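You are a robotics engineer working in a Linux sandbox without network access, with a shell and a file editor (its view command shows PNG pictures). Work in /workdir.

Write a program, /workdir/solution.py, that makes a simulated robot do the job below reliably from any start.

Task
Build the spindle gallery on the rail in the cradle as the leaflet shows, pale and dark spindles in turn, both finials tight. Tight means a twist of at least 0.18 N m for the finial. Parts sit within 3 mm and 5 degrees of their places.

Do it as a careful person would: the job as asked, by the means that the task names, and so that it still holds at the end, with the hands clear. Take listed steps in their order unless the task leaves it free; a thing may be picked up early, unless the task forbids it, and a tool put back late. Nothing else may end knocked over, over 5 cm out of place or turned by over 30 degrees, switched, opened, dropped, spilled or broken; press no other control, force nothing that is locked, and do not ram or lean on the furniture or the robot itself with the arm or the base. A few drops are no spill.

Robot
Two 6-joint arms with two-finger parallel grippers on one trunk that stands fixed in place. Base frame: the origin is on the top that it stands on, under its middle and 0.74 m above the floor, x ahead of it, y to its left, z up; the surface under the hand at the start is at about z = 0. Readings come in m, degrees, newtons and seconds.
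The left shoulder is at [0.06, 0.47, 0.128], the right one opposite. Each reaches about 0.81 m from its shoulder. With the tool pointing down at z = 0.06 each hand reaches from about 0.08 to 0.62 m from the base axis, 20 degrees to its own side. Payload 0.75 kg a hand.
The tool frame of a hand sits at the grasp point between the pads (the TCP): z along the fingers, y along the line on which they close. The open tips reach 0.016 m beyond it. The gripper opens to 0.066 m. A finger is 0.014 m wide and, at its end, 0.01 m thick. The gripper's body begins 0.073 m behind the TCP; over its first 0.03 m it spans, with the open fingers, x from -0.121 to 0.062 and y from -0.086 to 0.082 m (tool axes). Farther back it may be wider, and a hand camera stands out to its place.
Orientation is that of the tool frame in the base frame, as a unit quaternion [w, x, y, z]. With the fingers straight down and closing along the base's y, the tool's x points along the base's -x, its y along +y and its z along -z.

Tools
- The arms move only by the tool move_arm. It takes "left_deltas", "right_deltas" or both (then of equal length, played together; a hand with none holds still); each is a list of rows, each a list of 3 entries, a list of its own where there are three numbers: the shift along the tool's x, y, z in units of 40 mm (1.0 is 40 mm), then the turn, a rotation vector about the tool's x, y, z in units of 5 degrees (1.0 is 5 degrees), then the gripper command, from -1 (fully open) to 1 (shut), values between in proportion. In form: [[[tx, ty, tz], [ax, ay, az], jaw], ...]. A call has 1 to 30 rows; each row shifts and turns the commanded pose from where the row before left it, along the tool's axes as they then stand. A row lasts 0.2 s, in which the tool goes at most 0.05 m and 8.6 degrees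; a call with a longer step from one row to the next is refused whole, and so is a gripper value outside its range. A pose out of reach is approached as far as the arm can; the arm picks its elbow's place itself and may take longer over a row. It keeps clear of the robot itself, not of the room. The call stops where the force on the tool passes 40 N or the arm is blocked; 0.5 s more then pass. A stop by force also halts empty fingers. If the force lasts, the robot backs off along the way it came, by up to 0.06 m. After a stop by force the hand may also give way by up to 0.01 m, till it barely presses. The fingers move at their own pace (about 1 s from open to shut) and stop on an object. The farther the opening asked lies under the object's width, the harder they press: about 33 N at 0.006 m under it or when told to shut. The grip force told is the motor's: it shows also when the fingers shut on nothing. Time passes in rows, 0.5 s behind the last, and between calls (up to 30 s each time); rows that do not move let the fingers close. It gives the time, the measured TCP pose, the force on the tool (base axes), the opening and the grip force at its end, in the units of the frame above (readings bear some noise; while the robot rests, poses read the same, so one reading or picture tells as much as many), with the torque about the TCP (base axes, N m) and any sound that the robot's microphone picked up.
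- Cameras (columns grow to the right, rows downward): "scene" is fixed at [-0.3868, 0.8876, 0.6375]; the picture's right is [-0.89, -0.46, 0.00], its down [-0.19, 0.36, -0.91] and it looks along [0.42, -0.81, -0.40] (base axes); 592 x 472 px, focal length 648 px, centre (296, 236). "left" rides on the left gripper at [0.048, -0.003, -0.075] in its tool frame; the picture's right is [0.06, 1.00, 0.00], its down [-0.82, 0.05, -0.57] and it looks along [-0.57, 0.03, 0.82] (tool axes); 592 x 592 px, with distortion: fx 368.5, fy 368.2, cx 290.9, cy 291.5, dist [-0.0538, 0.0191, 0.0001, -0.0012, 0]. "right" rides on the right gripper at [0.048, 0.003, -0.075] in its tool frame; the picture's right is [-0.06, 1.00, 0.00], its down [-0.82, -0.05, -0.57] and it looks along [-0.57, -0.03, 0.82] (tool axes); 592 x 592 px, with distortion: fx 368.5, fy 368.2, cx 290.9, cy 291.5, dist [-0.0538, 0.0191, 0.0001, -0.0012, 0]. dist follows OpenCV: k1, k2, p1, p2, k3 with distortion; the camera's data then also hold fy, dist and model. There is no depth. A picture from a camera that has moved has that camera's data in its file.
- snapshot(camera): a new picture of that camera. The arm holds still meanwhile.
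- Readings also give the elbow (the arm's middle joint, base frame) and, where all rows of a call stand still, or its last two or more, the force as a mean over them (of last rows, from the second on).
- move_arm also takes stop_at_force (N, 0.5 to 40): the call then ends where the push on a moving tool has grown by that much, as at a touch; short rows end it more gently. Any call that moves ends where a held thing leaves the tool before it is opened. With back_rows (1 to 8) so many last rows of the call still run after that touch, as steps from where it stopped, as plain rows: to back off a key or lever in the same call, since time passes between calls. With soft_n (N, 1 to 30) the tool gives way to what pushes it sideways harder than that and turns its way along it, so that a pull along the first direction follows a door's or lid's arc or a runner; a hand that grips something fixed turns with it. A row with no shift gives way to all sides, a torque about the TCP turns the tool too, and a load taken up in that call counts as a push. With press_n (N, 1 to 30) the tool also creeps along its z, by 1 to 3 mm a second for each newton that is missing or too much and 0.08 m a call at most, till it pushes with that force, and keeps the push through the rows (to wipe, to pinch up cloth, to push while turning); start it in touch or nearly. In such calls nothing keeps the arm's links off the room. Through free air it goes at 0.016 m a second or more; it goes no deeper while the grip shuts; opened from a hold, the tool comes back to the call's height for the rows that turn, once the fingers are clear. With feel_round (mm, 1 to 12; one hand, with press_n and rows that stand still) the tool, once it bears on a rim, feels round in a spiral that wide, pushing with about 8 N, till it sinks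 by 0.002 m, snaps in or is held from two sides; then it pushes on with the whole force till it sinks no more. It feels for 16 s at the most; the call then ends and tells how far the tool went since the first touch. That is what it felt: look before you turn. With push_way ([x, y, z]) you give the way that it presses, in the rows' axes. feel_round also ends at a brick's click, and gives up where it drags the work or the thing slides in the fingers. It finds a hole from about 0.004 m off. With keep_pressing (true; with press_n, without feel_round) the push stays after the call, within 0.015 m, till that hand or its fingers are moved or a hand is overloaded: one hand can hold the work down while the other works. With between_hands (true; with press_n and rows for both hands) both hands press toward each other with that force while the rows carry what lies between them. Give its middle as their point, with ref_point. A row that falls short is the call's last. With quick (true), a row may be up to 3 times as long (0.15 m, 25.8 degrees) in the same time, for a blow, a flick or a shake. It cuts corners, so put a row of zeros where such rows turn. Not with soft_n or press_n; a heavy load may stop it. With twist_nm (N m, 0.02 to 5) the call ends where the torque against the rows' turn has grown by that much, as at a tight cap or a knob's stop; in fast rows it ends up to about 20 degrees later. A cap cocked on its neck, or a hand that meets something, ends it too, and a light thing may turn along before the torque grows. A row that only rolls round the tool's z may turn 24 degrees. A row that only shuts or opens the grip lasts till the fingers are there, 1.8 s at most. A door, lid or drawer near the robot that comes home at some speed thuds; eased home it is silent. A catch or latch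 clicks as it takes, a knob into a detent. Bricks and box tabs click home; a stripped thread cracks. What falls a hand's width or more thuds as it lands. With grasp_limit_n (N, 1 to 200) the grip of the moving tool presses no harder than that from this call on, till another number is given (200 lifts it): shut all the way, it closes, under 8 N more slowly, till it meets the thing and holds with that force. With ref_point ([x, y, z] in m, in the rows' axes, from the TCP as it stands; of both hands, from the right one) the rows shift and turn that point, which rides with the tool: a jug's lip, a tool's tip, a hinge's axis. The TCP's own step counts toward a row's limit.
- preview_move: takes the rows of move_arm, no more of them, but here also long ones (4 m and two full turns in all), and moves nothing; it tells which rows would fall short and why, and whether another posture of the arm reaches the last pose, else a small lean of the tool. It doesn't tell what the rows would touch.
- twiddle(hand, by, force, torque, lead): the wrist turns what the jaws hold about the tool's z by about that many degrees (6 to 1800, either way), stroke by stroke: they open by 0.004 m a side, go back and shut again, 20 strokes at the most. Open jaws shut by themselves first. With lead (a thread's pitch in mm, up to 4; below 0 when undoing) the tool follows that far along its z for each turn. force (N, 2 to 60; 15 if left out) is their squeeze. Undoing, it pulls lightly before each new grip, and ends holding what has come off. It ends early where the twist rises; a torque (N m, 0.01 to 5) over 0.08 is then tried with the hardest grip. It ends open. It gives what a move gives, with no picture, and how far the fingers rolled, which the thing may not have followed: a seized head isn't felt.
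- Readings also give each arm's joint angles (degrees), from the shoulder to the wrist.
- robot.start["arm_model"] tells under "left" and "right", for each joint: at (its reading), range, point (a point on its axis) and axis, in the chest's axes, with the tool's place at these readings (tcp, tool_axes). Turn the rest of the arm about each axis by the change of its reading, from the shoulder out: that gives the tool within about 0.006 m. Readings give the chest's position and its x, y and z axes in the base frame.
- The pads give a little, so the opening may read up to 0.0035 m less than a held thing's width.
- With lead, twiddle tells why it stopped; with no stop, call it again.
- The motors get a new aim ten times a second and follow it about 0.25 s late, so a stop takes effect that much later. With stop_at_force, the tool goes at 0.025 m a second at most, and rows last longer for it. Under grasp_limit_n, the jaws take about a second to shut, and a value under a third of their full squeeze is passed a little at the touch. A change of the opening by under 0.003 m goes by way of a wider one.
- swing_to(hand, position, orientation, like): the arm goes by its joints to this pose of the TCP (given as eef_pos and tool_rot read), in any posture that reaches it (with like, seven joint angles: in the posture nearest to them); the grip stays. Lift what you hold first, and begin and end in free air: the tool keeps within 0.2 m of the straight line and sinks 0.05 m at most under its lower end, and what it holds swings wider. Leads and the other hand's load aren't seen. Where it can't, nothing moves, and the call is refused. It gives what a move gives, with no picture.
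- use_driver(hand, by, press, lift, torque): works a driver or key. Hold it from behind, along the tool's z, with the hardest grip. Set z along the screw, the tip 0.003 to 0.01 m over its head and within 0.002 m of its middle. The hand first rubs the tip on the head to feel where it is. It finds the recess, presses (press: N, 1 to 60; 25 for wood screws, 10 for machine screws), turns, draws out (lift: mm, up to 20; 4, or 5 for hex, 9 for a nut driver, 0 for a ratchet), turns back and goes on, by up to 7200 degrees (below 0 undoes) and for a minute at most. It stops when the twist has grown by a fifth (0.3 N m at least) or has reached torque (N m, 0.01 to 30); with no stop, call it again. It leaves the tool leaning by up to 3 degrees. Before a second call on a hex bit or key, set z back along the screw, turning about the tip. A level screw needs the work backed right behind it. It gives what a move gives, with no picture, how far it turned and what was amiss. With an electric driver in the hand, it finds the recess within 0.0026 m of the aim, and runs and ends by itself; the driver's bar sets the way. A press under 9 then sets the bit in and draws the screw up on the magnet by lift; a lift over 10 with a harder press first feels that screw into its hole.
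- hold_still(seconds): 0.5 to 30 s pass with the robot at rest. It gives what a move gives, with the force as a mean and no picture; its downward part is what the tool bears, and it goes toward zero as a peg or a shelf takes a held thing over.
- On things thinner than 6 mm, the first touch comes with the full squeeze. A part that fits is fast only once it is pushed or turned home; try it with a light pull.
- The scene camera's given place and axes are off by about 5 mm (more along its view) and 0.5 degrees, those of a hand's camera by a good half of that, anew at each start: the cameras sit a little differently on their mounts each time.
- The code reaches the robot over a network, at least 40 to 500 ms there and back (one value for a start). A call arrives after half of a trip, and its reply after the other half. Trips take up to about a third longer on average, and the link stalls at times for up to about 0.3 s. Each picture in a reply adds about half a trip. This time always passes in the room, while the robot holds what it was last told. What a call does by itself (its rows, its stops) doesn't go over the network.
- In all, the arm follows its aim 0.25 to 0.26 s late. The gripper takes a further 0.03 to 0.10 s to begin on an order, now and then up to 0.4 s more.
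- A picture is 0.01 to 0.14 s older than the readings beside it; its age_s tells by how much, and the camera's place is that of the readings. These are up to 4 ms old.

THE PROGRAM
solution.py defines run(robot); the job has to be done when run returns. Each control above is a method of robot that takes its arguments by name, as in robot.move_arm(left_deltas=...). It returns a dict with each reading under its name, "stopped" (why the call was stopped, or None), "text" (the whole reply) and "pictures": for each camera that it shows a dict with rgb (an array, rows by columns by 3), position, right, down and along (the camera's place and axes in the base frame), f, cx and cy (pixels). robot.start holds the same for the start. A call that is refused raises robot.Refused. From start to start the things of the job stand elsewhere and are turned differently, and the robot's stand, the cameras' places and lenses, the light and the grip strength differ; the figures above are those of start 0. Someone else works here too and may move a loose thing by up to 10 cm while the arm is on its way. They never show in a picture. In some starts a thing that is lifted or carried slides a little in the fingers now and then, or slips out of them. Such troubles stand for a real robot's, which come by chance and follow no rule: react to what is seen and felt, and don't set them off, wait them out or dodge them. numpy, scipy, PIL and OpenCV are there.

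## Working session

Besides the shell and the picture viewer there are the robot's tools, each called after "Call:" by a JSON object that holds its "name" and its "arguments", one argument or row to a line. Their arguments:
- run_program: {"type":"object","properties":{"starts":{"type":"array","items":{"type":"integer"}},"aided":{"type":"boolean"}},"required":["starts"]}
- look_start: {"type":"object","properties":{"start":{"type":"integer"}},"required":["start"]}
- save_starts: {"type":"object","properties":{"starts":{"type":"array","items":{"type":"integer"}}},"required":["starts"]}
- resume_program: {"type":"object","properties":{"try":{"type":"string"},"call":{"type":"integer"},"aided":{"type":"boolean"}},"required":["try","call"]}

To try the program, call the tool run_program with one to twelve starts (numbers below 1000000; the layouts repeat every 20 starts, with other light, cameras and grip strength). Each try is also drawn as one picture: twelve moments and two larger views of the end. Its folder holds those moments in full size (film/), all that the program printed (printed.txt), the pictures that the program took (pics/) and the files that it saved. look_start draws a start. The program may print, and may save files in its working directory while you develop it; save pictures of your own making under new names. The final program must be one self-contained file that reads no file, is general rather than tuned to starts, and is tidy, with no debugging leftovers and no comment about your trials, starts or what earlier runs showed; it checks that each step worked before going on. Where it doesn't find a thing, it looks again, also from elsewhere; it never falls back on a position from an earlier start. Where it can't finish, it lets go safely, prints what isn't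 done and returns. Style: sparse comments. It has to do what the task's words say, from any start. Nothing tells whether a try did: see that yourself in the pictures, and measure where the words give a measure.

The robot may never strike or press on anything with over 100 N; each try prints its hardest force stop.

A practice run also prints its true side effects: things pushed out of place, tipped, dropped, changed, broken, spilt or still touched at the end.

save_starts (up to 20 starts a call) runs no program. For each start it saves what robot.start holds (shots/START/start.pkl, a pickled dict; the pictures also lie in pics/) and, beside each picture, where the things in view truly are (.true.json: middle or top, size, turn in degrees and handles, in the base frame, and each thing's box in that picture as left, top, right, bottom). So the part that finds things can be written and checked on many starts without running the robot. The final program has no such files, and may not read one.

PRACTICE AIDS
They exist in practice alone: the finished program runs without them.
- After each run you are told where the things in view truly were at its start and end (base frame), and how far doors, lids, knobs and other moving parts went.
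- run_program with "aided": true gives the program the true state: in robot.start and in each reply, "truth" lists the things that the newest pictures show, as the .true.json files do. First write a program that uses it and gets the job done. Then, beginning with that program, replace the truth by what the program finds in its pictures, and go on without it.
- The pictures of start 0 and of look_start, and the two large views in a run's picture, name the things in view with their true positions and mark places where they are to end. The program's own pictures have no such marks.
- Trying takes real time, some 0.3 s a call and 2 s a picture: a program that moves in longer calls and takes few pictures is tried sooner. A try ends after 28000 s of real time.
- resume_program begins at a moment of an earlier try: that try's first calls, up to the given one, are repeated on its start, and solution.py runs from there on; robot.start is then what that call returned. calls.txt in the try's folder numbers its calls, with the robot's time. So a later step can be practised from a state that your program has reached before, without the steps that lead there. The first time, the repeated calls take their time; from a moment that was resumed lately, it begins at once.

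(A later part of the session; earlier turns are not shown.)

Call:
{"name": "run_program", "arguments": {
  "starts": [40,41,42,43,45,46,47,54]
}}

```text
start 40: the program ran to its end; ended at 952 s after 840 calls; force stops 0; side effects: gal spindle2 is still touched; picture: runs/013_start40/film.png
truly, at the start (base frame, m): top rail middle [0.324, -0.176, 0.008], turned -102.0 degrees; pale spindle middle [0.158, 0.213, 0.047], turned -65.0 degrees; dark spindle middle [0.188, 0.147, 0.047], turned -65.0 degrees; pale spindle middle [0.173, 0.18, 0.047], turned -65.0 degrees; dark spindle middle [0.203, 0.114, 0.047], turned -65.0 degrees; pale spindle middle [0.239, 0.17, 0.047], turned -65.0 degrees; dark spindle middle [0.209, 0.236, 0.047], turned -65.0 degrees; pale spindle middle [0.224, 0.203, 0.047], turned -65.0 degrees; corner post middle [0.218, -0.329, 0.054], turned -125.0 degrees; corner post middle [0.177, -0.386, 0.054], turned -125.0 degrees; finial middle [0.057, -0.258, 0.018], turned 67.0 degrees; finial middle [0.124, -0.104, 0.018], turned -138.0 degrees; bottom rail middle [0.24, -0.088, 0.018], turned -90.0 degrees; leaflet middle [0.512, -0.12, 0.133], turned -90.0 degrees; spindle rack middle [0.206, 0.175, 0.01], turned -65.0 degrees; post rack middle [0.197, -0.357, 0.01], turned -125.0 degrees
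truly, at the end (base frame, m): top rail middle [0.324, -0.176, 0.008], turned -102.0 degrees; pale spindle middle [0.241, -0.179, 0.055], turned -123.0 degrees; dark spindle middle [0.188, 0.147, 0.047], turned -66.0 degrees; pale spindle middle [0.299, 0.474, 0.281], turned -45.0 degrees; dark spindle middle [0.203, 0.115, 0.047], turned -66.0 degrees; corner post middle [0.24, 0.039, 0.062], turned -90.0 degrees; corner post middle [0.241, -0.216, 0.062], turned -90.0 degrees; finial middle [0.057, -0.258, 0.018], turned 67.0 degrees; finial middle [0.124, -0.104, 0.018], turned -138.0 degrees; post rack middle [0.197, -0.359, 0.01], turned -125.0 degrees; spindle rack middle [0.206, 0.175, 0.01], turned -66.0 degrees; guide disc middle [0.31, -0.818, 0.006], turned -90.0 degrees
t
! retry pale [[2.9, -0.6, 9.7]]
! retry pale [[3.8, -0.5, 9.7]]
! retry pale [[5.1, -0.2, 9.7]]
! retry pale [[3.1, 0.6, 9.8]]
! retry pale [[3.3, 1.1, 9.9]]
! retry pale [[4.4, -1.7, 9.7]]
! retry pale [[6.4, -0.1, 9.6]]
! retry pale [[0.5, 0.1, 9.6]]
! Trouble: the pale does not go into its seat
! retry pale [[3.4, 1.4, 10.2]]
! retry pale [[3.4, 0.5, 10.2]]
! retry pale [[4.2, 2.1, 10.3]]
! retry pale [[-2.2, 0.5, 6.9]]
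! retry pale [[3.8, 2.2, 10.2]]
! retry pale [[3.0, 1.7, 10.2]]
! retry pale [[6.6, 1.5, 10.2]]
! retry pale [[3.3, 0.2, 9.4]]
! retry pale [[3.9, 0.7, 9.7]]
! retry pale [[4.6, -0.4, 9.6]]
! retry pale [[3.4, 0.8, 9.6]]
! retry pale [[4.3, 1.7, 9.7]]
! retry pale [[3.3, -1.9, 9.5]]
! retry pale [[6.4, 0.9, 9.7]]
! retry pale [[0.9, 1.2, 9.5]]
! Trouble: the pale does not go into its seat
! retry pale [[2.6, -2.9, 8.2]]
! retry pale [[4.1, -1.2, 8.1]]
! retry pale [[5.6, -1.1, 8.1]]
! retry pale [[0.9, -1.3, 7.9]]
! retry pale [[2.9, 0.2, 8.1]]
! retry pale [[2.6, -3.2, 8.0]]
! retry pale [[6.6, -1.0, 8.1]]
! retry pale [[-0.9, -1.3, 8.0]]
! Trouble: the pale does not go into its seat
! retry pale [[2.7, -1.5, 8.1]]
! retry pale [[2.9, -2.0, 8.3]]
! retry pale [[4.3, -1.1, 8.1]]
! retry pale [[1.3, -0.1, 8.1]]
! retry pale [[3.5, -0.5, 8.1]]
! retry pale [[3.0, -3.0, 7.8]]
! retry pale [[5.2, -1.3, 8.1]]
! retry pale [[1.0, -1.1, 8.2]]
! Trouble: the pale does not go into its seat
! retry pale [[3.5, -1.0, 8.2]]
! retry pale [[2.9, -3.0, 8.3]]
! retry pale [[4.9, -0.3, 8.1]]
! retry pale [[2.2, -0.8, 8.2]]
! retry pale [[3.3, 0.5, 8.3]]
! retry pale [[2.9, -2.8, 8.2]]
! retry pale [[6.3, -1.7, 8.2]]
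! retry pale [[0.3, -2.5, 8.2]]
! Trouble: the pale does not go into its seat
! retry pale [[3.1, -2.3, 8.1]]
! retry pale [[3.3, -2.4, 8.3]]
! retry pale [[4.0, -1.9, 8.4]]
! retry pale [[1.9, -1.6, 8.2]]
! retry pale [[2.7, 0.1, 8.3]]
! retry pale [[1.8, -2.9, 8.3]]
! retry pale [[6.1, -1.0, 8.3]]
! retry pale [[0.1, -1.2, 8.3]]
! Trouble: the pale does not go into its seat
! retry pale [[2.1, 1.0, 10.3]]
! retry pale [[3.9, 1.5, 10.4]]
! retry pale [[4.1, 2.5, 10.4]]
! retry pale [[1.6, 3.2, 10.6]]
! retry pale [[4.3, 4.0, 10.5]]
! retry pale [[3.7, 0.5, 10.3]]
! retry pale [[6.7, 0.7, 10.3]]
! retry pale [[1.2, 0.6, 10.4]]
! Trouble: the pale does not go into its seat
Not done: pale
Not done: pale
Not done: pale
Not done: dark
Not done: dark
Not done: dark
Not done: top rail
Not done: finial
Not done: finial
real 1688 cpu 181 looks 399

start 41: the program ran to its end; ended at 780 s after 534 calls; force stops 0; side effects: none; picture: runs/013_start41/film.png
truly, at the start (base frame, m): top rail middle [0.319, -0.037, 0.008], turned -91.0 degrees; pale spindle middle [0.202, 0.267, 0.047], turned -57.0 degrees; dark spindle middle [0.242, 0.207, 0.047], turned -57.0 degrees; pale spindle middle [0.222, 0.237, 0.047], turned -57.0 degrees; dark spindle middle [0.261, 0.177, 0.047], turned -57.0 degrees; pale spindle middle [0.289, 0.238, 0.047], turned -57.0 degrees; dark spindle middle [0.249, 0.298, 0.047], turned -57.0 degrees; pale spindle middle [0.269, 0.268, 0.047], turned -57.0 degrees; corner post middle [0.266, -0.328, 0.054], turned -94.0 degrees; corner post middle [0.261, -0.397, 0.054], turned -94.0 degrees; finial middle [0.352, -0.261, 0.018], turned -21.0 degrees; finial middle [0.38, -0.338, 0.018], turned 8.0 degrees; leaflet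 middle [0.492, -0.085, 0.133], turned -92.0 degrees; bottom rail middle [0.24, -0.088, 0.018], turned -90.0 degrees; spindle rack middle [0.255, 0.237, 0.01], turned -57.0 degrees; post rack middle [0.263, -0.363, 0.01], turned -94.0 degrees
truly, at the end (base frame, m): top rail middle [0.241, -0.088, 0.091], turned -90.0 degrees; pale spindle middle [0.24, -0.178, 0.055], turned -104.0 degrees; dark spindle middle [0.24, -0.088, 0.055], turned -90.0 degrees; pale spindle middle [0.24, -0.118, 0.055], turned -88.0 degrees; dark spindle middle [0.24, -0.028, 0.055], turned -90.0 degrees; pale spindle middle [0.24, 0.002, 0.055], turned -90.0 degrees; dark spindle middle [0.24, -0.148, 0.055], turned -77.0 degrees; pale spindle middle [0.24, -0.058, 0.055], turned -165.0 degrees; corner post middle [0.241, -0.216, 0.062], turned -1.0 degrees; corner post middle [0.24, 0.04, 0.062], turned -2.0 degrees; finial middle [0.24, 0.04, 0.117], turned -42.0 degrees; finial middle [0.241, -0.216, 0.117], turned 80.0 degrees; post rack middle [0.262, -0.363, 0.01], turned -94.0 degrees; spindle rack middle [0.253, 0.24, 0.01], turned -57.0 degrees; guide disc middle [0.31, -0.818, 0.006], turned -90.0 degrees
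! retry pale [[-0.1, -0.2, 1.7]]
! retry top rail [[-0.5, 0.4, 25.8], [-0.5, 0.2, 25.4]]
real 1146 cpu 92 looks 198

start 42: the program ran to its end; ended at 492 s after 295 calls; force stops 2, the hardest at 47 N; side effects: none; picture: runs/013_start42/film.png
truly, at the start (base frame, m): top rail middle [0.458, -0.119, 0.008], turned -85.0 degrees; pale spindle middle [0.266, 0.274, 0.047], turned -122.0 degrees; dark spindle middle [0.228, 0.213, 0.047], turned -122.0 degrees; pale spindle middle [0.247, 0.244, 0.047], turned -122.0 degrees; dark spindle middle [0.209, 0.183, 0.047], turned -122.0 degrees; pale spindle middle [0.275, 0.183, 0.047], turned -122.0 degrees; dark spindle middle [0.314, 0.244, 0.047], turned -122.0 degrees; pale spindle middle [0.295, 0.214, 0.047], turned -122.0 degrees; corner post middle [0.406, -0.37, 0.054], turned -117.0 degrees; corner post middle [0.374, -0.432, 0.054], turned -117.0 degrees; finial middle [0.221, -0.45, 0.018], turned 32.0 degrees; finial middle [0.168, -0.274, 0.018], turned 161.0 degrees; bottom rail middle [0.34, -0.088, 0.018], turned -90.0 degrees; spindle rack middle [0.261, 0.214, 0.01], turned -122.0 degrees; leaflet middle [0.603, -0.117, 0.133], turned -91.0 degrees; post rack middle [0.39, -0.401, 0.01], turned -117.0 degrees
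truly, at the end (base frame, m): top rail middle [0.458, -0.119, 0.008], turned -85.0 degrees; pale spindle middle [0.416, -0.195, 0.007], turned -141.0 degrees; dark spindle middle [0.226, 0.214, 0.047], turned -120.0 degrees; pale spindle middle [0.34, -0.118, 0.055], turned -90.0 degrees; dark spindle middle [0.208, 0.183, 0.047], turned -120.0 degrees; pale spindle middle [0.34, -0.178, 0.055], turned 57.0 degrees; pale spindle middle [0.34, -0.058, 0.055], turned 150.0 degrees; corner post middle [0.34, -0.216, 0.062], turned -90.0 degrees; corner post middle [0.34, 0.04, 0.062], turned 0.0 degrees; finial middle [0.221, -0.45, 0.018], turned 32.0 degrees; finial middle [0.19, -0.259, 0.018], turned 167.0 degrees; post rack middle [0.389, -0.402, 0.01], turned -117.0 degrees; spindle rack middle [0.259, 0.215, 0.01], turned -120.0 degrees; bottom rail middle [0.34, -0.088, 0.018], turned -90.0 degrees
! Trouble: stopped in row 19 (left hand): the force on the tool passed its limit at 40 N (the readings are from after the stop) (hand on the other arm); the commanded pose is now the measured one
! shifted 49 pale held 0.22 [  0.   0.   0.  -0. -20.   0.]
! Trouble: stopped in row 7 (left hand): the held thing left the tool; the commanded pose is now the measured one
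! Trouble: the spindle rack is not where it was
! Trouble: stopped in row 11 (left hand): the arm was blocked (hand on something outside); the commanded pose is now the measured one
! Trouble: stopped in row 9 (left hand): the arm was blocked (hand on something outside); the commanded pose is now the measured one
! Trouble: the spindle rack is nowhere to be seen
! Trouble: stopped in row 2 (left hand): the force on the tool passed its limit at 47 N (the readings are from after the stop); the commanded pose is now the measured one
! Trouble: there is no way to bring the pale to its seat
! Trouble: there is no way to bring the pale to its seat
Not done: pale
Not done: dark
Not done: dark
Not done: dark
Not done: top rail
Not done: finial
Not done: finial
real 681 cpu 113 looks 109

start 43: the program ran to its end; ended at 1094 s after 576 calls; force stops 0; side effects: none; picture: runs/013_start43/film.png
truly, at the start (base frame, m): top rail middle [0.365, -0.194, 0.008], turned -92.0 degrees; pale spindle middle [0.314, 0.263, 0.047], turned -91.0 degrees; dark spindle middle [0.313, 0.191, 0.047], turned -91.0 degrees; pale spindle middle [0.313, 0.227, 0.047], turned -91.0 degrees; dark spindle middle [0.312, 0.155, 0.047], turned -91.0 degrees; pale spindle middle [0.369, 0.19, 0.047], turned -91.0 degrees; dark spindle middle [0.37, 0.262, 0.047], turned -91.0 degrees; pale spindle middle [0.369, 0.226, 0.047], turned -91.0 degrees; corner post middle [0.288, -0.353, 0.054], turned -116.0 degrees; corner post middle [0.257, -0.416, 0.054], turned -116.0 degrees; finial middle [0.153, -0.108, 0.018], turned -19.0 degrees; finial middle [0.5, -0.364, 0.018], turned 175.0 degrees; leaflet middle [0.523, 0.04, 0.133], turned -86.0 degrees; spindle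 rack middle [0.341, 0.209, 0.01], turned -91.0 degrees; bottom rail middle [0.29, -0.088, 0.018], turned -90.0 degrees; post rack middle [0.272, -0.385, 0.01], turned -116.0 degrees
truly, at the end (base frame, m): top rail middle [0.29, -0.087, 0.091], turned -90.0 degrees; corner post middle [0.29, 0.041, 0.062], turned -91.0 degrees; corner post middle [0.29, -0.216, 0.062], turned -2.0 degrees; finial middle [0.29, 0.041, 0.117], turned -57.0 degrees; finial middle [0.29, -0.216, 0.117], turned -124.0 degrees; post rack middle [0.271, -0.385, 0.01], turned -116.0 degrees; spindle rack middle [0.337, 0.21, 0.01], turned -91.0 degrees
! retry dark [[-0.1, -0.5, 3.0]]
! Trouble: the finial is not where it was
! shifted 197 finial  0.79 [-0.2  0.6 -0.6  0.5  0.2 -0. ]
real 1405 cpu 106 looks 211

start 45: the program ran to its end; ended at 1003 s after 571 calls; force stops 0; side effects: none; picture: runs/013_start45/film.png
truly, at the start (base frame, m): top rail middle [0.435, -0.24, 0.008], turned -101.0 degrees; pale spindle middle [0.369, 0.213, 0.047], turned -67.0 degrees; dark spindle middle [0.397, 0.147, 0.047], turned -67.0 degrees; pale spindle middle [0.383, 0.18, 0.047], turned -67.0 degrees; dark spindle middle [0.411, 0.114, 0.047], turned -67.0 degrees; pale spindle middle [0.448, 0.169, 0.047], turned -67.0 degrees; dark spindle middle [0.42, 0.235, 0.047], turned -67.0 degrees; pale spindle middle [0.434, 0.202, 0.047], turned -67.0 degrees; corner post middle [0.289, -0.364, 0.054], turned -70.0 degrees; corner post middle [0.313, -0.43, 0.054], turned -70.0 degrees; finial middle [0.165, -0.103, 0.018], turned -31.0 degrees; bottom rail middle [0.34, -0.088, 0.018], turned -90.0 degrees; spindle rack middle [0.416, 0.174, 0.01], turned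 -67.0 degrees; post rack middle [0.301, -0.397, 0.01], turned -70.0 degrees; leaflet middle [0.608, -0.106, 0.133], turned -92.0 degrees
truly, at the end (base frame, m): top rail middle [0.34, -0.089, 0.091], turned -90.0 degrees; pale spindle middle [0.34, -0.178, 0.055], turned -58.0 degrees; dark spindle middle [0.34, -0.088, 0.055], turned -89.0 degrees; pale spindle middle [0.34, -0.118, 0.055], turned -75.0 degrees; dark spindle middle [0.34, -0.028, 0.055], turned -102.0 degrees; pale spindle middle [0.34, -0.058, 0.055], turned -74.0 degrees; dark spindle middle [0.34, -0.148, 0.055], turned -122.0 degrees; pale spindle middle [0.34, 0.002, 0.055], turned -89.0 degrees; corner post middle [0.34, 0.04, 0.062], turned -2.0 degrees; corner post middle [0.34, -0.216, 0.062], turned -92.0 degrees; finial middle [0.34, 0.04, 0.117], turned -155.0 degrees; finial middle [0.34, -0.216, 0.117], turned -79.0 degrees; post rack middle [0.3, -0.396, 0.01], turned -71.0 degrees; spindle rack middle [0.41, 0.175, 0.01], turned -65.0 degrees
! retry dark [[-0.4, -0.4, 1.7]]
! retry dark [[-0.5, 1.1, 22.0]]
! retry dark [[0.7, 0.7, 17.1]]
! shifted 199 finial  0.78 [-0.6  0.5 -1.2  0.2  0.5  0. ]
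real 1361 cpu 102 looks 213

start 46: the program ran to its end; ended at 542 s after 347 calls; force stops 0; side effects: none; picture: runs/013_start46/film.png
truly, at the start (base frame, m): top rail middle [0.292, -0.083, 0.008], turned -106.0 degrees; pale spindle middle [0.06, 0.341, 0.047], turned -98.0 degrees; dark spindle middle [0.05, 0.269, 0.047], turned -98.0 degrees; pale spindle middle [0.055, 0.305, 0.047], turned -98.0 degrees; dark spindle middle [0.045, 0.234, 0.047], turned -98.0 degrees; pale spindle middle [0.105, 0.262, 0.047], turned -98.0 degrees; dark spindle middle [0.115, 0.333, 0.047], turned -98.0 degrees; pale spindle middle [0.11, 0.297, 0.047], turned -98.0 degrees; corner post middle [0.181, -0.276, 0.054], turned -85.0 degrees; corner post middle [0.187, -0.346, 0.054], turned -85.0 degrees; finial middle [0.02, -0.287, 0.018], turned 35.0 degrees; finial middle [0.284, -0.465, 0.018], turned 27.0 degrees; leaflet middle [0.462, -0.062, 0.133], turned -89.0 degrees; bottom rail middle [0.19, -0.038, 0.018], turned -90.0 degrees; post rack middle [0.184, -0.311, 0.01], turned -85.0 degrees; spindle rack middle [0.08, 0.283, 0.01], turned -98.0 degrees
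truly, at the end (base frame, m): top rail middle [0.292, -0.083, 0.008], turned -106.0 degrees; pale spindle middle [0.061, 0.341, 0.047], turned -98.0 degrees; dark spindle middle [0.051, 0.27, 0.047], turned -98.0 degrees; pale spindle middle [0.19, -0.068, 0.055], turned -87.0 degrees; dark spindle middle [0.046, 0.234, 0.047], turned -98.0 degrees; pale spindle middle [0.19, -0.128, 0.055], turned -90.0 degrees; dark spindle middle [0.116, 0.334, 0.047], turned -98.0 degrees; pale spindle middle [0.19, -0.008, 0.055], turned -75.0 degrees; corner post middle [0.19, 0.09, 0.062], turned -90.0 degrees; corner post middle [0.19, -0.166, 0.062], turned 0.0 degrees; finial middle [0.02, -0.287, 0.018], turned 35.0 degrees; finial middle [0.284, -0.465, 0.018], turned 27.0 degrees; post rack middle [0.183, -0.311, 0.01], turned -86.0 degrees; guide disc middle [0.26, -0.768, 0.006], turned -90.0 degrees; spindle rack middle [0.081, 0.284, 0.01], turned -98.0 degrees
! Trouble: the fingers missed the pale
! Trouble: the fingers missed the pale
! Trouble: the fingers missed the pale
! Trouble: the fingers missed the pale
! Trouble: the fingers missed the pale
! Trouble: the fingers missed the pale
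! Trouble: the fingers missed the pale
! Trouble: the fingers missed the pale
! Trouble: the fingers missed the pale
Not done: pale
Not done: dark
Not done: dark
Not done: dark
Not done: top rail
Not done: finial
Not done: finial
real 628 cpu 71 looks 140

start 47: the program ran to its end; ended at 740 s after 614 calls; force stops 0; side effects: none; picture: runs/013_start47/film.png
truly, at the start (base frame, m): top rail middle [0.38, 0.059, 0.008], turned -93.0 degrees; pale spindle middle [0.239, 0.402, 0.047], turned -89.0 degrees; dark spindle middle [0.24, 0.33, 0.047], turned -89.0 degrees; pale spindle middle [0.239, 0.366, 0.047], turned -89.0 degrees; dark spindle middle [0.24, 0.294, 0.047], turned -89.0 degrees; pale spindle middle [0.296, 0.331, 0.047], turned -89.0 degrees; dark spindle middle [0.295, 0.403, 0.047], turned -89.0 degrees; pale spindle middle [0.295, 0.367, 0.047], turned -89.0 degrees; corner post middle [0.252, -0.218, 0.054], turned -124.0 degrees; corner post middle [0.213, -0.276, 0.054], turned -124.0 degrees; finial middle [0.274, -0.39, 0.018], turned -53.0 degrees; finial middle [0.125, -0.337, 0.018], turned -67.0 degrees; spindle rack middle [0.267, 0.348, 0.01], turned -89.0 degrees; guide disc middle [0.36, -0.718, 0.006], turned -90.0 degrees; post rack middle [0.232, -0.247, 0.01], turned -124.0 degrees; leaflet middle [0.538, -0.065, 0.133], turned -85.0 degrees
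truly, at the end (base frame, m): top rail middle [0.381, 0.059, 0.008], turned -93.0 degrees; pale spindle middle [0.239, 0.402, 0.047], turned -89.0 degrees; dark spindle middle [0.24, 0.33, 0.047], turned -89.0 degrees; pale spindle middle [0.239, 0.366, 0.047], turned -89.0 degrees; dark spindle middle [0.24, 0.294, 0.047], turned -89.0 degrees; pale spindle middle [0.296, 0.331, 0.047], turned -89.0 degrees; dark spindle middle [0.295, 0.403, 0.047], turned -89.0 degrees; pale spindle middle [0.295, 0.367, 0.047], turned -89.0 degrees; corner post middle [0.348, 0.054, 0.011], turned 76.0 degrees; corner post middle [0.208, 0.043, 0.011], turned 89.0 degrees; finial middle [0.274, -0.39, 0.018], turned -53.0 degrees; finial middle [0.125, -0.337, 0.018], turned -67.0 degrees; spindle rack middle [0.267, 0.348, 0.01], turned -89.0 degrees; post rack middle [0.232, -0.247, 0.01], turned -124.0 degrees; guide disc middle [0.36, -0.718, 0.006], turned -90.0 degrees
try post [[6.6, -0.0, 13.8]]
! retry post [[1.3, -1.6, 13.4]]
! shifted 80 post held 0.85 [-0.5  0.1  0.1  0.2  4.2  0.1]
! retry post [[1.3, 0.8, 14.1]]
! retry post [[4.8, -0.1, 13.8]]
! retry post [[6.8, -0.2, 13.9]]
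! retry post [[1.8, -1.9, 14.0]]
! Trouble: the post does not go into its seat
! retry post [[4.9, -2.1, 14.2]]
! retry post [[5.2, -0.5, 14.4]]
! retry post [[5.4, -1.7, 14.3]]
! retry post [[2.6, -2.1, 14.0]]
! retry post [[3.3, 1.9, 14.2]]
! retry post [[4.1, -2.3, 14.2]]
! retry post [[7.5, -0.3, 14.3]]
! retry post [[0.5, -0.2, 13.8]]
! Trouble: the post does not go into its seat
! shifted 140 post held 0.54 [ -2.7  -0.5 -14.3   0.1   0.9   0.1]
! Trouble: the post has slipped out
! shifted 147 post held 0.9 [ 0.2 -0.1 -2.8 -0.1  1.4  0. ]
! shifted 151 post held 0.89 [-1.5  0.1  0.1  0.5  4.5 -0.1]
! retry post [[-0.2, 0.0, 12.8]]
! retry post [[-2.5, 0.2, 13.5]]
! retry post [[5.7, -0.2, 13.1]]
! shifted 167 post held 0.9 [-0.5 -0.   0.2 -0.   2.7 -0. ]
! retry post [[0.2, -2.2, 13.5]]
! shifted 171 post held 0.93 [0.2 0.  0.1 0.1 3.1 0. ]
! retry post [[2.3, -0.1, 13.5]]
! retry post [[4.2, -1.3, 13.8]]
! retry post [[7.6, -1.7, 13.5]]
! retry post [[0.5, -1.9, 13.8]]
! Trouble: the post does not go into its seat
! shifted 191 post held 0.85 [-1.8  0.1  0.4  0.4  4.6 -0.1]
! retry post [[-0.4, 0.2, 13.5]]
! retry post [[5.4, -0.2, 13.6]]
! retry post [[7.3, -1.7, 13.8]]
! retry post [[1.0, -1.5, 13.6]]
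! retry post [[5.0, -0.2, 13.8]]
! retry post [[5.9, -0.8, 13.9]]
! retry post [[8.0, -2.0, 13.9]]
! retry post [[1.2, 0.3, 13.4]]
! Trouble: the post does not go into its seat
! shifted 233 post held 0.87 [-0.2 -0.1 -2.4 -0.3  1.5  0.1]
! shifted 235 post held 0.89 [-0.9  0.1  0.3  0.3  3.9  0. ]
! retry post [[-1.1, -0.7, 14.2]]
! retry post [[3.8, -1.7, 14.3]]
! retry post [[4.7, -0.2, 14.2]]
! retry post [[4.0, -0.1, 14.2]]
! retry post [[3.3, -1.5, 14.2]]
! retry post [[2.3, -3.3, 14.1]]
! retry post [[7.2, -0.1, 14.2]]
! retry post [[-0.3, 0.2, 14.3]]
! Trouble: the post does not go into its seat
! retry post [[1.4, -0.9, 14.2]]
! retry post [[3.6, 0.7, 14.2]]
! retry post [[6.9, -2.9, 14.4]]
! retry post [[3.5, -0.9, 14.3]]
! Trouble: the post has slipped out
! Trouble: there is no way to bring the post to its seat
Not done: post
Not done: post
Not done: pale
Not done: pale
Not done: pale
Not done: pale
Not done: dark
Not done: dark
Not done: dark
Not done: top rail
Not done: finial
Not done: finial
real 1227 cpu 114 looks 293

start 54: the program ran to its end; ended at 1053 s after 561 calls; force stops 1, the hardest at 56 N; side effects: none; picture: runs/013_start54/film.png
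truly, at the start (base frame, m): top rail middle [0.212, 0.306, 0.008], turned 85.0 degrees; pale spindle middle [0.055, 0.21, 0.047], turned -98.0 degrees; dark spindle middle [0.045, 0.139, 0.047], turned -98.0 degrees; pale spindle middle [0.05, 0.175, 0.047], turned -98.0 degrees; dark spindle middle [0.041, 0.103, 0.047], turned -98.0 degrees; pale spindle middle [0.101, 0.131, 0.047], turned -98.0 degrees; dark spindle middle [0.111, 0.203, 0.047], turned -98.0 degrees; pale spindle middle [0.106, 0.167, 0.047], turned -98.0 degrees; corner post middle [0.173, -0.298, 0.054], turned -93.0 degrees; corner post middle [0.17, -0.368, 0.054], turned -93.0 degrees; finial middle [0.031, -0.331, 0.018], turned 98.0 degrees; finial middle [0.367, -0.249, 0.018], turned -62.0 degrees; leaflet middle [0.456, 0.006, 0.133], turned -92.0 degrees; bottom rail middle [0.19, -0.038, 0.018], turned -90.0 degrees; spindle rack middle [0.076, 0.153, 0.01], turned -98.0 degrees; post rack middle [0.172, -0.333, 0.01], turned -93.0 degrees
truly, at the end (base frame, m): top rail middle [0.19, -0.037, 0.091], turned 90.0 degrees; pale spindle middle [0.19, -0.127, 0.055], turned -104.0 degrees; dark spindle middle [0.19, -0.037, 0.055], turned -124.0 degrees; pale spindle middle [0.19, -0.067, 0.055], turned -90.0 degrees; dark spindle middle [0.19, 0.023, 0.055], turned 85.0 degrees; pale spindle middle [0.19, 0.053, 0.055], turned -149.0 degrees; dark spindle middle [0.19, -0.098, 0.055], turned -102.0 degrees; pale spindle middle [0.19, -0.007, 0.055], turned -76.0 degrees; corner post middle [0.19, 0.091, 0.062], turned -91.0 degrees; corner post middle [0.19, -0.166, 0.062], turned -92.0 degrees; finial middle [0.19, -0.166, 0.117], turned 72.0 degrees; finial middle [0.189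, 0.091, 0.117], turned -90.0 degrees; post rack middle [0.17, -0.334, 0.01], turned -93.0 degrees; guide disc middle [0.26, -0.768, 0.006], turned -90.0 degrees
! shifted 41 pale held 0.73 [-0.9 -1.  -0.2 -2.2  2.7 -0. ]
! shifted 65 pale held 0.77 [ 2.8  0.8 -2.2  0.7 -0.5  0. ]
! shifted 128 top rail  0.63 [-0.   2.1  7.5 -8.   2.7 -0.6]
! shifted 133 top rail held 0.75 [ 0.   0.1 -9.1  0.   2.4  0.2]
! Trouble: stopped in row 1 (right hand): the force on the tool passed its limit at 56 N (the readings are from after the stop); the commanded pose is now the measured one
real 1444 cpu 107 looks 207
```

```bash
cd /workdir/runs/013_start40 && grep -n "^## pale\|^## post" dbg.txt | head; n=$(grep -n "^## pale" dbg.txt | sed -n 2p | cut -d: -f1); sed -n "$n,$((n+75))p" dbg.txt | cut -c1-210
```

```text
49:## post right 1.6 lean 0 [128.   0.  62.]
95:## post right 0.3 lean 0 [-128.    0.   62.]
144:## pale left 11.1 lean 40 [-90.   0.  55.]
160:## pale left 11.2 lean 40 [-90.   0.  55.]
815:## pale left 6.1 lean 25 [-30.   0.  55.]
## pale left 11.2 lean 40 [-90.   0.  55.]
   send l 13  -> [155.2 239.5 146.4] F [-1.0, 0.5, 3.1] w 66.1 
   send l 1 {'grasp_limit_n': 200} -> [156.2 239.8 144.8] F [-0.9, 0.2, 2.0] w 30.1 
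look 33 left t 137.8 at [155.2 238.7 146.6] w 30.1
   fit 33 spindle rack  0.87 523 step [ 9.06  4.48 -4.59  1.2   0.32  0.58] sd [0.23 0.17 0.25 0.16 0.13 0.14]
   send l 5  -> [161.  230.3  91.8] F [-1.9, 1.0, 3.8] w 30.1 
look 34 left t 139.8 at [161.  229.9  90.4] w 30.1
   fit 34 spindle rack  0.95 489 step [ 2.68  0.79  2.55  0.92 -0.33 -0.38] sd [0.11 0.1  0.15 0.1  0.1  0.08]
   send l 2  -> [160.5 228.8  69.7] F [0.1, -0.4, 3.8] w 30.1 
look 35 left t 141.2 at [160.3 229.1  69.1] w 30.1
   fit 35 spindle rack  0.91 503 step [ 0.63  0.79  1.31  0.39 -0.13 -0.17] sd [0.12 0.12 0.18 0.09 0.11 0.07]
   send l 2  -> [160.3 229.5  57. ] F [0.0, -1.0, 2.7] w 30.1 
look 36 left t 142.5 at [160.3 229.2  56.8] w 30.1
   fit 36 spindle rack  0.95 513 step [ 0.84  0.38  1.21  0.21 -0.09 -0.07] sd [0.11 0.1  0.12 0.08 0.1  0.08]
   send l 1  -> [160.1 229.4  55.6] F [0.1, 0.7, 3.2] w 12.7 
   send l 3  -> [159.2 228.6  72.7] F [-0.3, -0.3, -4.7] w 12.7 
   send l 3  -> [159.4 229.4 108.6] F [0.7, -0.5, -4.4] w 12.7 
look 37 left t 146.4 at [160.5 229.6 109.4] w 12.7
   fit 37 pale held 0.75 130 step [-0.03 -0.02  0.32 -0.15  2.78  0.  ] sd [0.56 0.1  0.07 0.21 1.35 0.14] local [  0.7   -0.02 -11.64   0.08  42.66   0.18]
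   fit 37 pale held 0.8 131 step [ 0.35 -0.06  0.32 -0.22  2.06  0.01] sd [0.61 0.09 0.07 0.2  1.43 0.51] local [  0.99  -0.06 -11.88   0.02  41.94   0.22]
   send l 25  -> [ 242.  -174.9   96.5] F [0.7, -2.1, 2.5] w 12.7 
look 38 left t 152.5 at [ 242.5 -173.4   95.4] w 12.7
   fit 38 pale held 0.85 192 step [ 0.69  0.05 -0.03  0.18 -1.47  0.  ] sd [0.21 0.04 0.08 0.09 0.52 0.15] local [  1.19   0.03 -12.12   0.23  41.19   0.12]
   fit 38 pale held 0.84 192 step [ 0.8   0.05 -0.05  0.2  -1.32  0.01] sd [0.28 0.04 0.08 0.09 0.74 0.5 ] local [  1.26   0.03 -12.22   0.27  41.34   0.11]
   fit 38 rail  0.57 272 step [-1.12 -5.38 12.16 -0.29  1.08  0.69] sd [1.25 0.24 0.38 0.22 0.22 0.14]
   send l 1  -> [ 240.6 -174.9   83.2] F [-4.1, 8.9, -0.6] w 12.7 
look 39 left t 153.8 at [ 241.  -174.5   83.5] w 12.7
   fit 39 pale held 0.8 195 step [-0.04 -0.   -0.03  0.   -0.19  0.  ] sd [0.2  0.04 0.08 0.08 0.48 0.15] local [  1.14   0.03 -12.12   0.24  40.99   0.12]
   fit 39 pale held 0.79 195 step [-0.13 -0.   -0.04  0.   -0.5  -0.  ] sd [0.29 0.04 0.08 0.09 0.73 0.5 ] local [  1.07   0.03 -12.07   0.24  40.68   0.12]
   fit 39 rail  0.66 267 step [ 1.87 -0.14  0.57  0.11 -0.4  -0.01] sd [0.6  0.18 0.33 0.18 0.19 0.1 ]
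##   hover [[0.0, 0.1, 19.7]]
   send l 1  -> [ 241.3 -175.3   79. ] F [-3.5, 9.3, -0.1] w 12.7 
look 40 left t 155.1 at [ 241.6 -175.    79.2] w 12.7
   fit 40 pale held 0.81 195 step [-0.03  0.   -0.01 -0.   -0.13  0.  ] sd [0.2  0.04 0.08 0.08 0.48 0.16] local [  1.12   0.03 -12.12   0.23  40.85   0.12]
   fit 40 pale held 0.8 195 step [-0.11  0.   -0.02 -0.   -0.42  0.  ] sd [0.3  0.04 0.09 0.09 0.73 0.5 ] local [  1.05   0.03 -12.07   0.23  40.56   0.13]
   fit 40 rail  0.7 282 step [ 0.69  0.2   0.55  0.08 -0.25 -0.  ] sd [0.3  0.15 0.3  0.15 0.17 0.08]
##   hover [[-0.8, 1.1, 15.2]]
   send l 1  -> [ 240.7 -177.2   78.2] F [-3.2, 6.9, 0.0] w 12.7 
look 41 left t 156.6 at [ 240.7 -177.1   78.5] w 12.7
   fit 41 pale held 0.81 195 step [-0.01  0.   -0.01 -0.01 -0.1   0.  ] sd [0.2  0.04 0.08 0.08 0.47 0.17] local [  1.11   0.03 -12.12   0.23  40.74   0.13]
   fit 41 pale held 0.81 195 step [-0.07  0.   -0.02 -0.01 -0.33  0.  ] sd [0.3  0.04 0.09 0.09 0.74 0.5 ] local [  1.05   0.04 -12.09   0.23  40.51   0.13]
   fit 41 rail  0.72 280 step [ 0.07  0.06  0.38  0.03 -0.16 -0.  ] sd [0.25 0.13 0.27 0.14 0.15 0.08]
##   hover [[0.6, -0.6, 14.6]]
   send l 15 {'stop_at_force': 14} -> [ 241.5 -179.5   73.5] F [-0.8, 4.7, 8.8] w 12.7 
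look 42 left t 160.7 at [ 241.8 -179.3   73.6] w 12.7
   fit 42 pale held 0.83 194 step [-0.07 -0.01 -0.   -0.02  0.22  0.  ] sd [0.2  0.04 0.1  0.08 0.47 0.18] local [  1.06   0.03 -12.08   0.21  40.95   0.13]
   fit 42 pale held 0.83 193 step [-0.07 -0.01  0.04 -0.03  0.5   0.01] sd [0.3  0.04 0.11 0.09 0.77 0.5 ] local [  1.08   0.02 -12.05   0.2   41.24   0.15]
   fit 42 rail  0.7 290 step [-0.1  -0.37  0.36 -0.02 -0.12  0.04] sd [0.28 0.13 0.24 0.13 0.15 0.08]
##   pushed [[3.2, 0.1, 9.8]]
## ! retry pale [[3.2, 0.1, 9.8]]
   send l 3  -> [ 240.2 -179.7   98.9] F [1.0, 0.3, -3.6] w 12.7 
look 43 left t 162.7 at [ 240.2 -179.2   99.3] w 12.7
   fit 43 pale held 0.86 194 step [-0.03  0.    0.04 -0.01  0.22  0.  ] sd [0.19 0.04 0.08 0.08 0.45 0.18] local [  1.07   0.03 -12.03   0.2   41.15   0.14]
   fit 43 rail  0.58 252 step [ 0.58  0.35 -0.31  0.08 -0.17 -0.01] sd [0.46 0.19 0.32 0.14 0.15 0.09]
   send l 2  -> [ 241.  -177.9   87.1] F [-1.7, 4.7, 1.6] w 12.7 
look 44 left t 164.2 at [ 241.  -178.1   87.3] w 12.7
   fit 44 pale held 0.83 193 step [-0.01  0.01  0.   -0.02  0.07  0.  ] sd [0.19 0.04 0.07 0.08 0.45 0.19] local [  1.07   0.03 -12.03   0.19  41.22   0.14]
   fit 44 pale held 0.84 193 step [ 0.05  0.    0.01 -0.02  0.3  -0.  ] sd [0.27 0.04 0.08 0.09 0.73 0.5 ] local [  1.12   0.03 -12.06   0.19  41.45   0.14]
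   fit 44 rail  0.64 264 step [ 0.12  0.05  0.51  0.01 -0.05 -0.  ] sd [0.45 0.15 0.28 0.13 0.15 0.08]
##   hover [[1.3, -0.4, 23.3]]
   send l 1  -> [ 241.8 -176.8   77.9] F [0.1, -2.3, 2.3] w 12.7 
look 45 left t 165.7 at [ 241.9 -176.7   77.5] w 12.7
   fit 45 pale held 0.82 195 step [ 0.01 -0.   -0.01 -0.01 -0.01  0.  ] sd [0.19 0.04 0.08 0.08 0.46 0.2 ] local [  1.07   0.03 -12.04   0.19  41.21   0.14]
   fit 45 pale held 0.82 195 step [ 0.02 -0.   -0.03 -0.02 -0.06  0.  ] sd [0.29 0.04 0.09 0.09 0.72 0.5 ] local [  1.07   0.03 -12.06   0.18  41.16   0.15]
   fit 45 rail  0.74 285 step [ 0.72 -0.03  0.12  0.03 -0.18  0.02] sd [0.34 0.12 0.24 0.12 0.13 0.07]
##   hover [[-0.0, 0.4, 13.9]]
   send l 15 {'stop_at_force': 14} -> [ 243.9 -179.5   73.8] F [-2.7, 6.0, 8.8] w 12.7 
look 46 left t 169.8 at [ 244.  -179.5   73.6] w 12.7
   fit 46 pale held 0.82 193 step [-0.03 -0.    0.01 -0.01  0.05  0.  ] sd [0.19 0.04 0.09 0.08 0.47 0.2 ] local [  1.06   0.03 -12.02   0.18  41.26   0.15]
   fit 46 pale held 0.82 193 step [-0.02 -0.    0.02 -0.02  0.14  0.  ] sd [0.3  0.04 0.1  0.09 0.78 0.5 ] local [  1.07   0.03 -12.01   0.17  41.34   0.15]
   fit 46 rail  0.68 289 step [ 0.15  0.03  0.18  0.06 -0.09  0.06] sd [0.33 0.12 0.21 0.11 0.13 0.07]
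##   pushed [[3.3, 2.4, 10.1]]
## ! retry pale [[3.3, 2.4, 10.1]]
   send l 3  -> [ 245.  -179.8   96.2] F [0.5, -2.1, -3.4] w 12.7 
look 47 left t 171.8 at [ 245.  -179.8   97.4] w 12.7
   fit 47 pale held 0.82 193 step [-0.01 -0.01  0.    0.01  0.11 -0.  ] sd [0.19 0.04 0.07 0.08 0.48 0.21] local [  1.06   0.03 -12.02   0.19  41.36   0.15]
```

```bash
cd /workdir/runs/013_start47 && n=$(grep -n "^## post" dbg.txt | sed -n 1p | cut -d: -f1); sed -n "$n,$((n+62))p" dbg.txt | cut -c1-210
```

```text
## post right 5.6 lean 20 [-128.    0.   62.]
   send l 6  -> [299.5 471.9 287. ] F [-4.5, -0.5, -3.6] w 66.2 
   send r 14  -> [ 214.5 -290.3  144.5] F [0.7, -1.0, 2.5] w 65.8 
   send r 1 {'grasp_limit_n': 200} -> [ 214.2 -290.4  142.8] F [-0.2, -0.6, 2.0] w 41.9 
look 11 right t 57.9 at [ 213.2 -291.5  142.2] w 41.9
   fit 11 post rack  0.96 331 step [ 0.54  5.69 -2.88 -0.08  0.16 -0.16] sd [0.27 0.1  0.36 0.09 0.17 0.09]
   send r 4  -> [ 213.7 -288.3   99.6] F [0.2, -0.5, 3.1] w 41.9 
look 12 right t 59.7 at [ 213.4 -288.5   99. ] w 41.9
   fit 12 post rack  0.96 412 step [ 0.52 -0.5   0.35  0.01 -0.04 -0.05] sd [0.13 0.09 0.22 0.07 0.15 0.08]
   send r 2  -> [ 211.7 -286.7   76.8] F [0.8, -0.5, 3.5] w 41.9 
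look 13 right t 61.1 at [ 211.6 -287.    76.8] w 41.9
   fit 13 post rack  0.94 411 step [ 0.42 -0.47  0.33 -0.03 -0.07 -0.06] sd [0.1  0.09 0.2  0.07 0.14 0.09]
   send r 1  -> [ 211.7 -287.4   64.7] F [-0.4, -0.2, 3.4] w 41.9 
look 14 right t 62.3 at [ 212.  -287.9   64.3] w 41.9
   fit 14 post rack  0.93 379 step [ 0.51 -0.25  0.03 -0.02 -0.01 -0.05] sd [0.1  0.09 0.2  0.06 0.15 0.1 ]
   send r 1  -> [ 211.7 -288.3   63. ] F [-2.4, -0.5, 5.5] w 21.4 
   send r 3  -> [ 212.3 -289.3   78.6] F [0.8, 0.9, -4.8] w 20.9 
   send r 3  -> [ 212.4 -290.3  112.4] F [0.9, -0.2, -4.6] w 20.9 
look 15 right t 66.4 at [ 212.1 -290.1  112.5] w 20.9
   fit 15 post held 0.49 134 step [ 1.97 -0.13  0.17 -0.01  1.39 -0.46] sd [0.32 0.12 0.25 0.16 0.75 0.85] local [  4.36  -0.12 -10.87  -0.15  21.16  -0.39]
   fit 15 post held 0.53 134 step [ 2.78 -0.05  0.18 -0.05  3.52 -0.14] sd [0.34 0.08 0.26 0.14 0.92 0.46] local [  5.14  -0.05 -11.14  -0.13  23.29  -0.06]
   fit 15 post held 0.86 125 step [ 2.06 -0.1  -3.25  0.17  2.24  0.01] sd [0.27 0.06 0.17 0.12 0.45 0.33] local [  0.93  -0.11 -20.7    0.11  22.02   0.04]
## ! shifted 15 post held 0.86 [  2.1  -0.1 -10.2   0.2   2.2   0. ]
   send r 22  -> [293.9  80.3 115.9] F [1.0, 1.5, 1.6] w 20.9 
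look 16 right t 72.5 at [293.2  80.6 115.3] w 20.9
   fit 16 post held 0.82 147 step [-0.03 -0.01  0.   -0.1  -0.02  0.02] sd [0.2  0.05 0.14 0.09 0.36 0.27] local [  0.9   -0.11 -20.69   0.03  22.     0.08]
   fit 16 post held 0.82 147 step [-0.04 -0.01  0.   -0.13 -0.03  0.01] sd [0.25 0.06 0.16 0.11 0.45 0.33] local [  0.89  -0.12 -20.68  -0.01  21.99   0.08]
   fit 16 rail  0.74 235 step [-4.53  5.2   8.94  0.52  1.   -0.15] sd [0.29 0.3  0.68 0.28 0.31 0.13]
   send r 1  -> [295.9  84.2 102.4] F [-4.7, -7.1, 0.2] w 20.9 
look 17 right t 74.0 at [296.4  84.8 102.8] w 20.9
   fit 17 post held 0.9 146 step [-0.01  0.01 -0.05 -0.   -0.01 -0.01] sd [0.18 0.05 0.13 0.09 0.32 0.24] local [  0.88  -0.11 -20.72   0.03  21.98   0.06]
   fit 17 rail  0.78 226 step [ 0.07 -0.08  0.56 -0.17 -0.13 -0.09] sd [0.24 0.24 0.6  0.22 0.28 0.1 ]
##   hover [[-0.2, -0.1, 21.7]]
   send r 1  -> [297.3  86.6 100.2] F [-4.2, -8.5, 0.0] w 20.9 
look 18 right t 75.4 at [297.2  86.3 100.2] w 20.9
   fit 18 post held 0.91 146 step [-0.02  0.01  0.01 -0.03  0.04 -0.02] sd [0.18 0.04 0.13 0.08 0.31 0.21] local [  0.86  -0.1  -20.71   0.    22.01   0.05]
   fit 18 rail  0.76 225 step [ 0.2  -0.17  0.32 -0.1  -0.16 -0.05] sd [0.21 0.22 0.55 0.19 0.25 0.09]
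##   hover [[0.7, -0.7, 19.4]]
   send r 1  -> [297.6  87.   97.9] F [-5.1, -10.0, -1.6] w 20.9 
look 19 right t 76.7 at [297.5  87.   98.2] w 20.9
   fit 19 post held 0.88 146 step [ 0.07 -0.    0.25 -0.01  0.36 -0.01] sd [0.18 0.04 0.14 0.08 0.31 0.2 ] local [  1.    -0.11 -20.53  -0.01  22.36   0.04]
   fit 19 rail  0.77 232 step [-0.09  0.01  0.42 -0.07 -0.09 -0.04] sd [0.23 0.2  0.51 0.18 0.24 0.08]
##   hover [[-0.1, -0.3, 17.5]]
   send r 18 {'stop_at_force': 14} -> [297.4  87.2  92.9] F [-2.9, -6.3, -2.1] w 20.9 stopped in row 10 (right hand): the force on the tool changed by as much as was asked; the commanded pose now lies on the ro
look 20 right t 79.8 at [297.4  86.8  93.3] w 20.9
   fit 20 post held 0.87 146 step [-0.21 -0.02 -0.15 -0.07  0.32 -0.02] sd [0.18 0.04 0.13 0.08 0.32 0.2 ] local [  0.78  -0.12 -20.58  -0.07  22.66   0.03]
   fit 20 rail  0.82 239 step [ 0.7  -0.1   0.08  0.09 -0.13 -0.05] sd [0.21 0.19 0.47 0.16 0.22 0.08]
##   pushed [[-0.6, 0.3, 12.9]]
## ! retry post [[-0.6, 0.3, 12.9]]
   send r 3  -> [297.3  87.7 130.7] F [0.1, 0.5, -4.1] w 20.8 
look 21 right t 81.5 at [297.4  87.9 131.2] w 20.8
   fit 21 post held 0.88 146 step [ 0.01 -0.02  0.06 -0.07 -0.06  0.02] sd [0.18 0.04 0.13 0.08 0.32 0.19] local [  0.82  -0.13 -20.53  -0.12  22.6    0.05]
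   fit 21 rail  0.63 199 step [ 0.1  -0.19  0.33 -0.   -0.01  0.02] sd [0.31 0.25 0.56 0.16 0.21 0.1 ]
   send r 4  -> [298.6  86.9 114.9] F [1.9, 3.5, 1.4] w 20.8 
look 22 right t 83.4 at [298.6  86.8 114.7] w 20.8
   fit 22 post held 0.85 146 step [-0.03  0.    0.04 -0.04  0.   -0.01] sd [0.18 0.04 0.13 0.08 0.32 0.18] local [  0.81  -0.13 -20.49  -0.16  22.61   0.04]
   fit 22 post held 0.86 147 step [ 0.   -0.01  0.09 -0.07  0.13 -0.08] sd [0.26 0.06 0.18 0.11 0.44 0.34] local [  0.85  -0.13 -20.46  -0.2   22.73  -0.01]
   fit 22 rail  0.73 204 step [-0.11  0.08  0.23  0.04 -0.01 -0.03] sd [0.3  0.23 0.5  0.16 0.2  0.1 ]
##   hover [[0.2, -2.0, 34.2]]
   send r 2  -> [295.3  88.  102.7] F [1.0, 0.9, 2.1] w 20.8 
look 23 right t 85.0 at [295.3  87.9 102.6] w 20.8
   fit 23 post held 0.89 149 step [-0.   -0.03 -0.02 -0.01  0.02 -0.  ] sd [0.18 0.04 0.13 0.08 0.31 0.17] local [  0.8   -0.14 -20.51  -0.17  22.62   0.04]
   fit 23 rail  0.8 225 step [-0.3  -0.12  0.08  0.06 -0.04  0.  ] sd [0.25 0.2  0.45 0.15 0.2  0.09]
```

```bash
cd /workdir && cat dev/mont.py; python - <<'E'
import cv2,numpy as np
a=[cv2.imread(f'runs/013_start40/v{n:03d}.jpg') for n in (41,42)]
cv2.imwrite('/tmp/a.png',np.hstack([x[150:1050,200:1000] for x in a]))
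E
sed -n 144,160p runs/013_start40/dbg.txt | cut -c1-200
```

```text
import sys
from PIL import Image
def mont(files,out,cols=3,rot=False,scale=1):
    ims=[Image.open(f).convert('RGB') if isinstance(f,str) else Image.fromarray(f) for f in files]
    if rot: ims=[i.rotate(180) for i in ims]
    if scale!=1: ims=[i.resize((int(i.width*scale),int(i.height*scale)),Image.LANCZOS) for i in ims]
    w=max(i.width for i in ims);h=max(i.height for i in ims)
    cols=min(cols,len(ims))
    W=Image.new('RGB',(w*cols,h*((len(ims)+cols-1)//cols)))
    for k,i in enumerate(ims): W.paste(i,(w*(k%cols),h*(k//cols)))
    W.save(out)
if __name__=='__main__':
    mont(sys.argv[3:],sys.argv[1],int(sys.argv[2]),True)
## pale left 11.1 lean 40 [-90.   0.  55.]
   send r 17  -> [ 300.  -470.9  290.3] F [-3.6, 0.8, -2.9] w 32.1 
   send l 22  -> [147.6 238.  146.9] F [-1.5, 1.3, 2.6] w 66.1 
   send l 1 {'grasp_limit_n': 200} -> [147.7 237.8 145.7] F [-0.4, 2.1, 2.7] w 29.7 
look 31 left t 120.7 at [147.5 238.4 145.3] w 29.7
   fit 31 spindle rack  0.5 512 step [8.69 8.56 1.77 0.71 0.3  2.39] sd [0.46 0.35 0.44 0.27 0.19 0.28]
   fit 31 spindle rack  0.46 508 step [ 8.88  8.21  1.8   0.66 -0.02  3.3 ] sd [0.48 0.37 0.46 0.27 0.19 0.28]
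## ! Trouble: the spindle rack is not where it was
   send l 1  -> [146.1 237.5 143.5] F [-1.8, 0.4, 1.7] w 39.9 
   send l 5  -> [145.6 238.4 200.5] F [0.6, -2.1, -4.1] w 39.9 
   send l 12  -> [169.8 140.  299.4] F [-1.2, 5.4, -4.3] w 39.9 
   send l 1  -> [169.4 139.5 299.6] F [-1.7, 4.5, -4.2] w 66.1 
look 32 left t 128.9 at [170.9 140.  299.7] w 66.1
   fit 32 rail  0.73 386 step [-6.28 -0.7   1.64  0.05  0.56  0.07] sd [0.82 0.48 1.34 0.31 0.23 0.14]
   fit 32 spindle rack  0.68 380 step [ 1.78 -2.24  3.27  0.29  0.42  2.3 ] sd [0.21 0.25 0.76 0.26 0.21 0.17]
locate spindle rack True [210.5 197.9   0.1] -65.9
## pale left 11.2 lean 40 [-90.   0.  55.]
```

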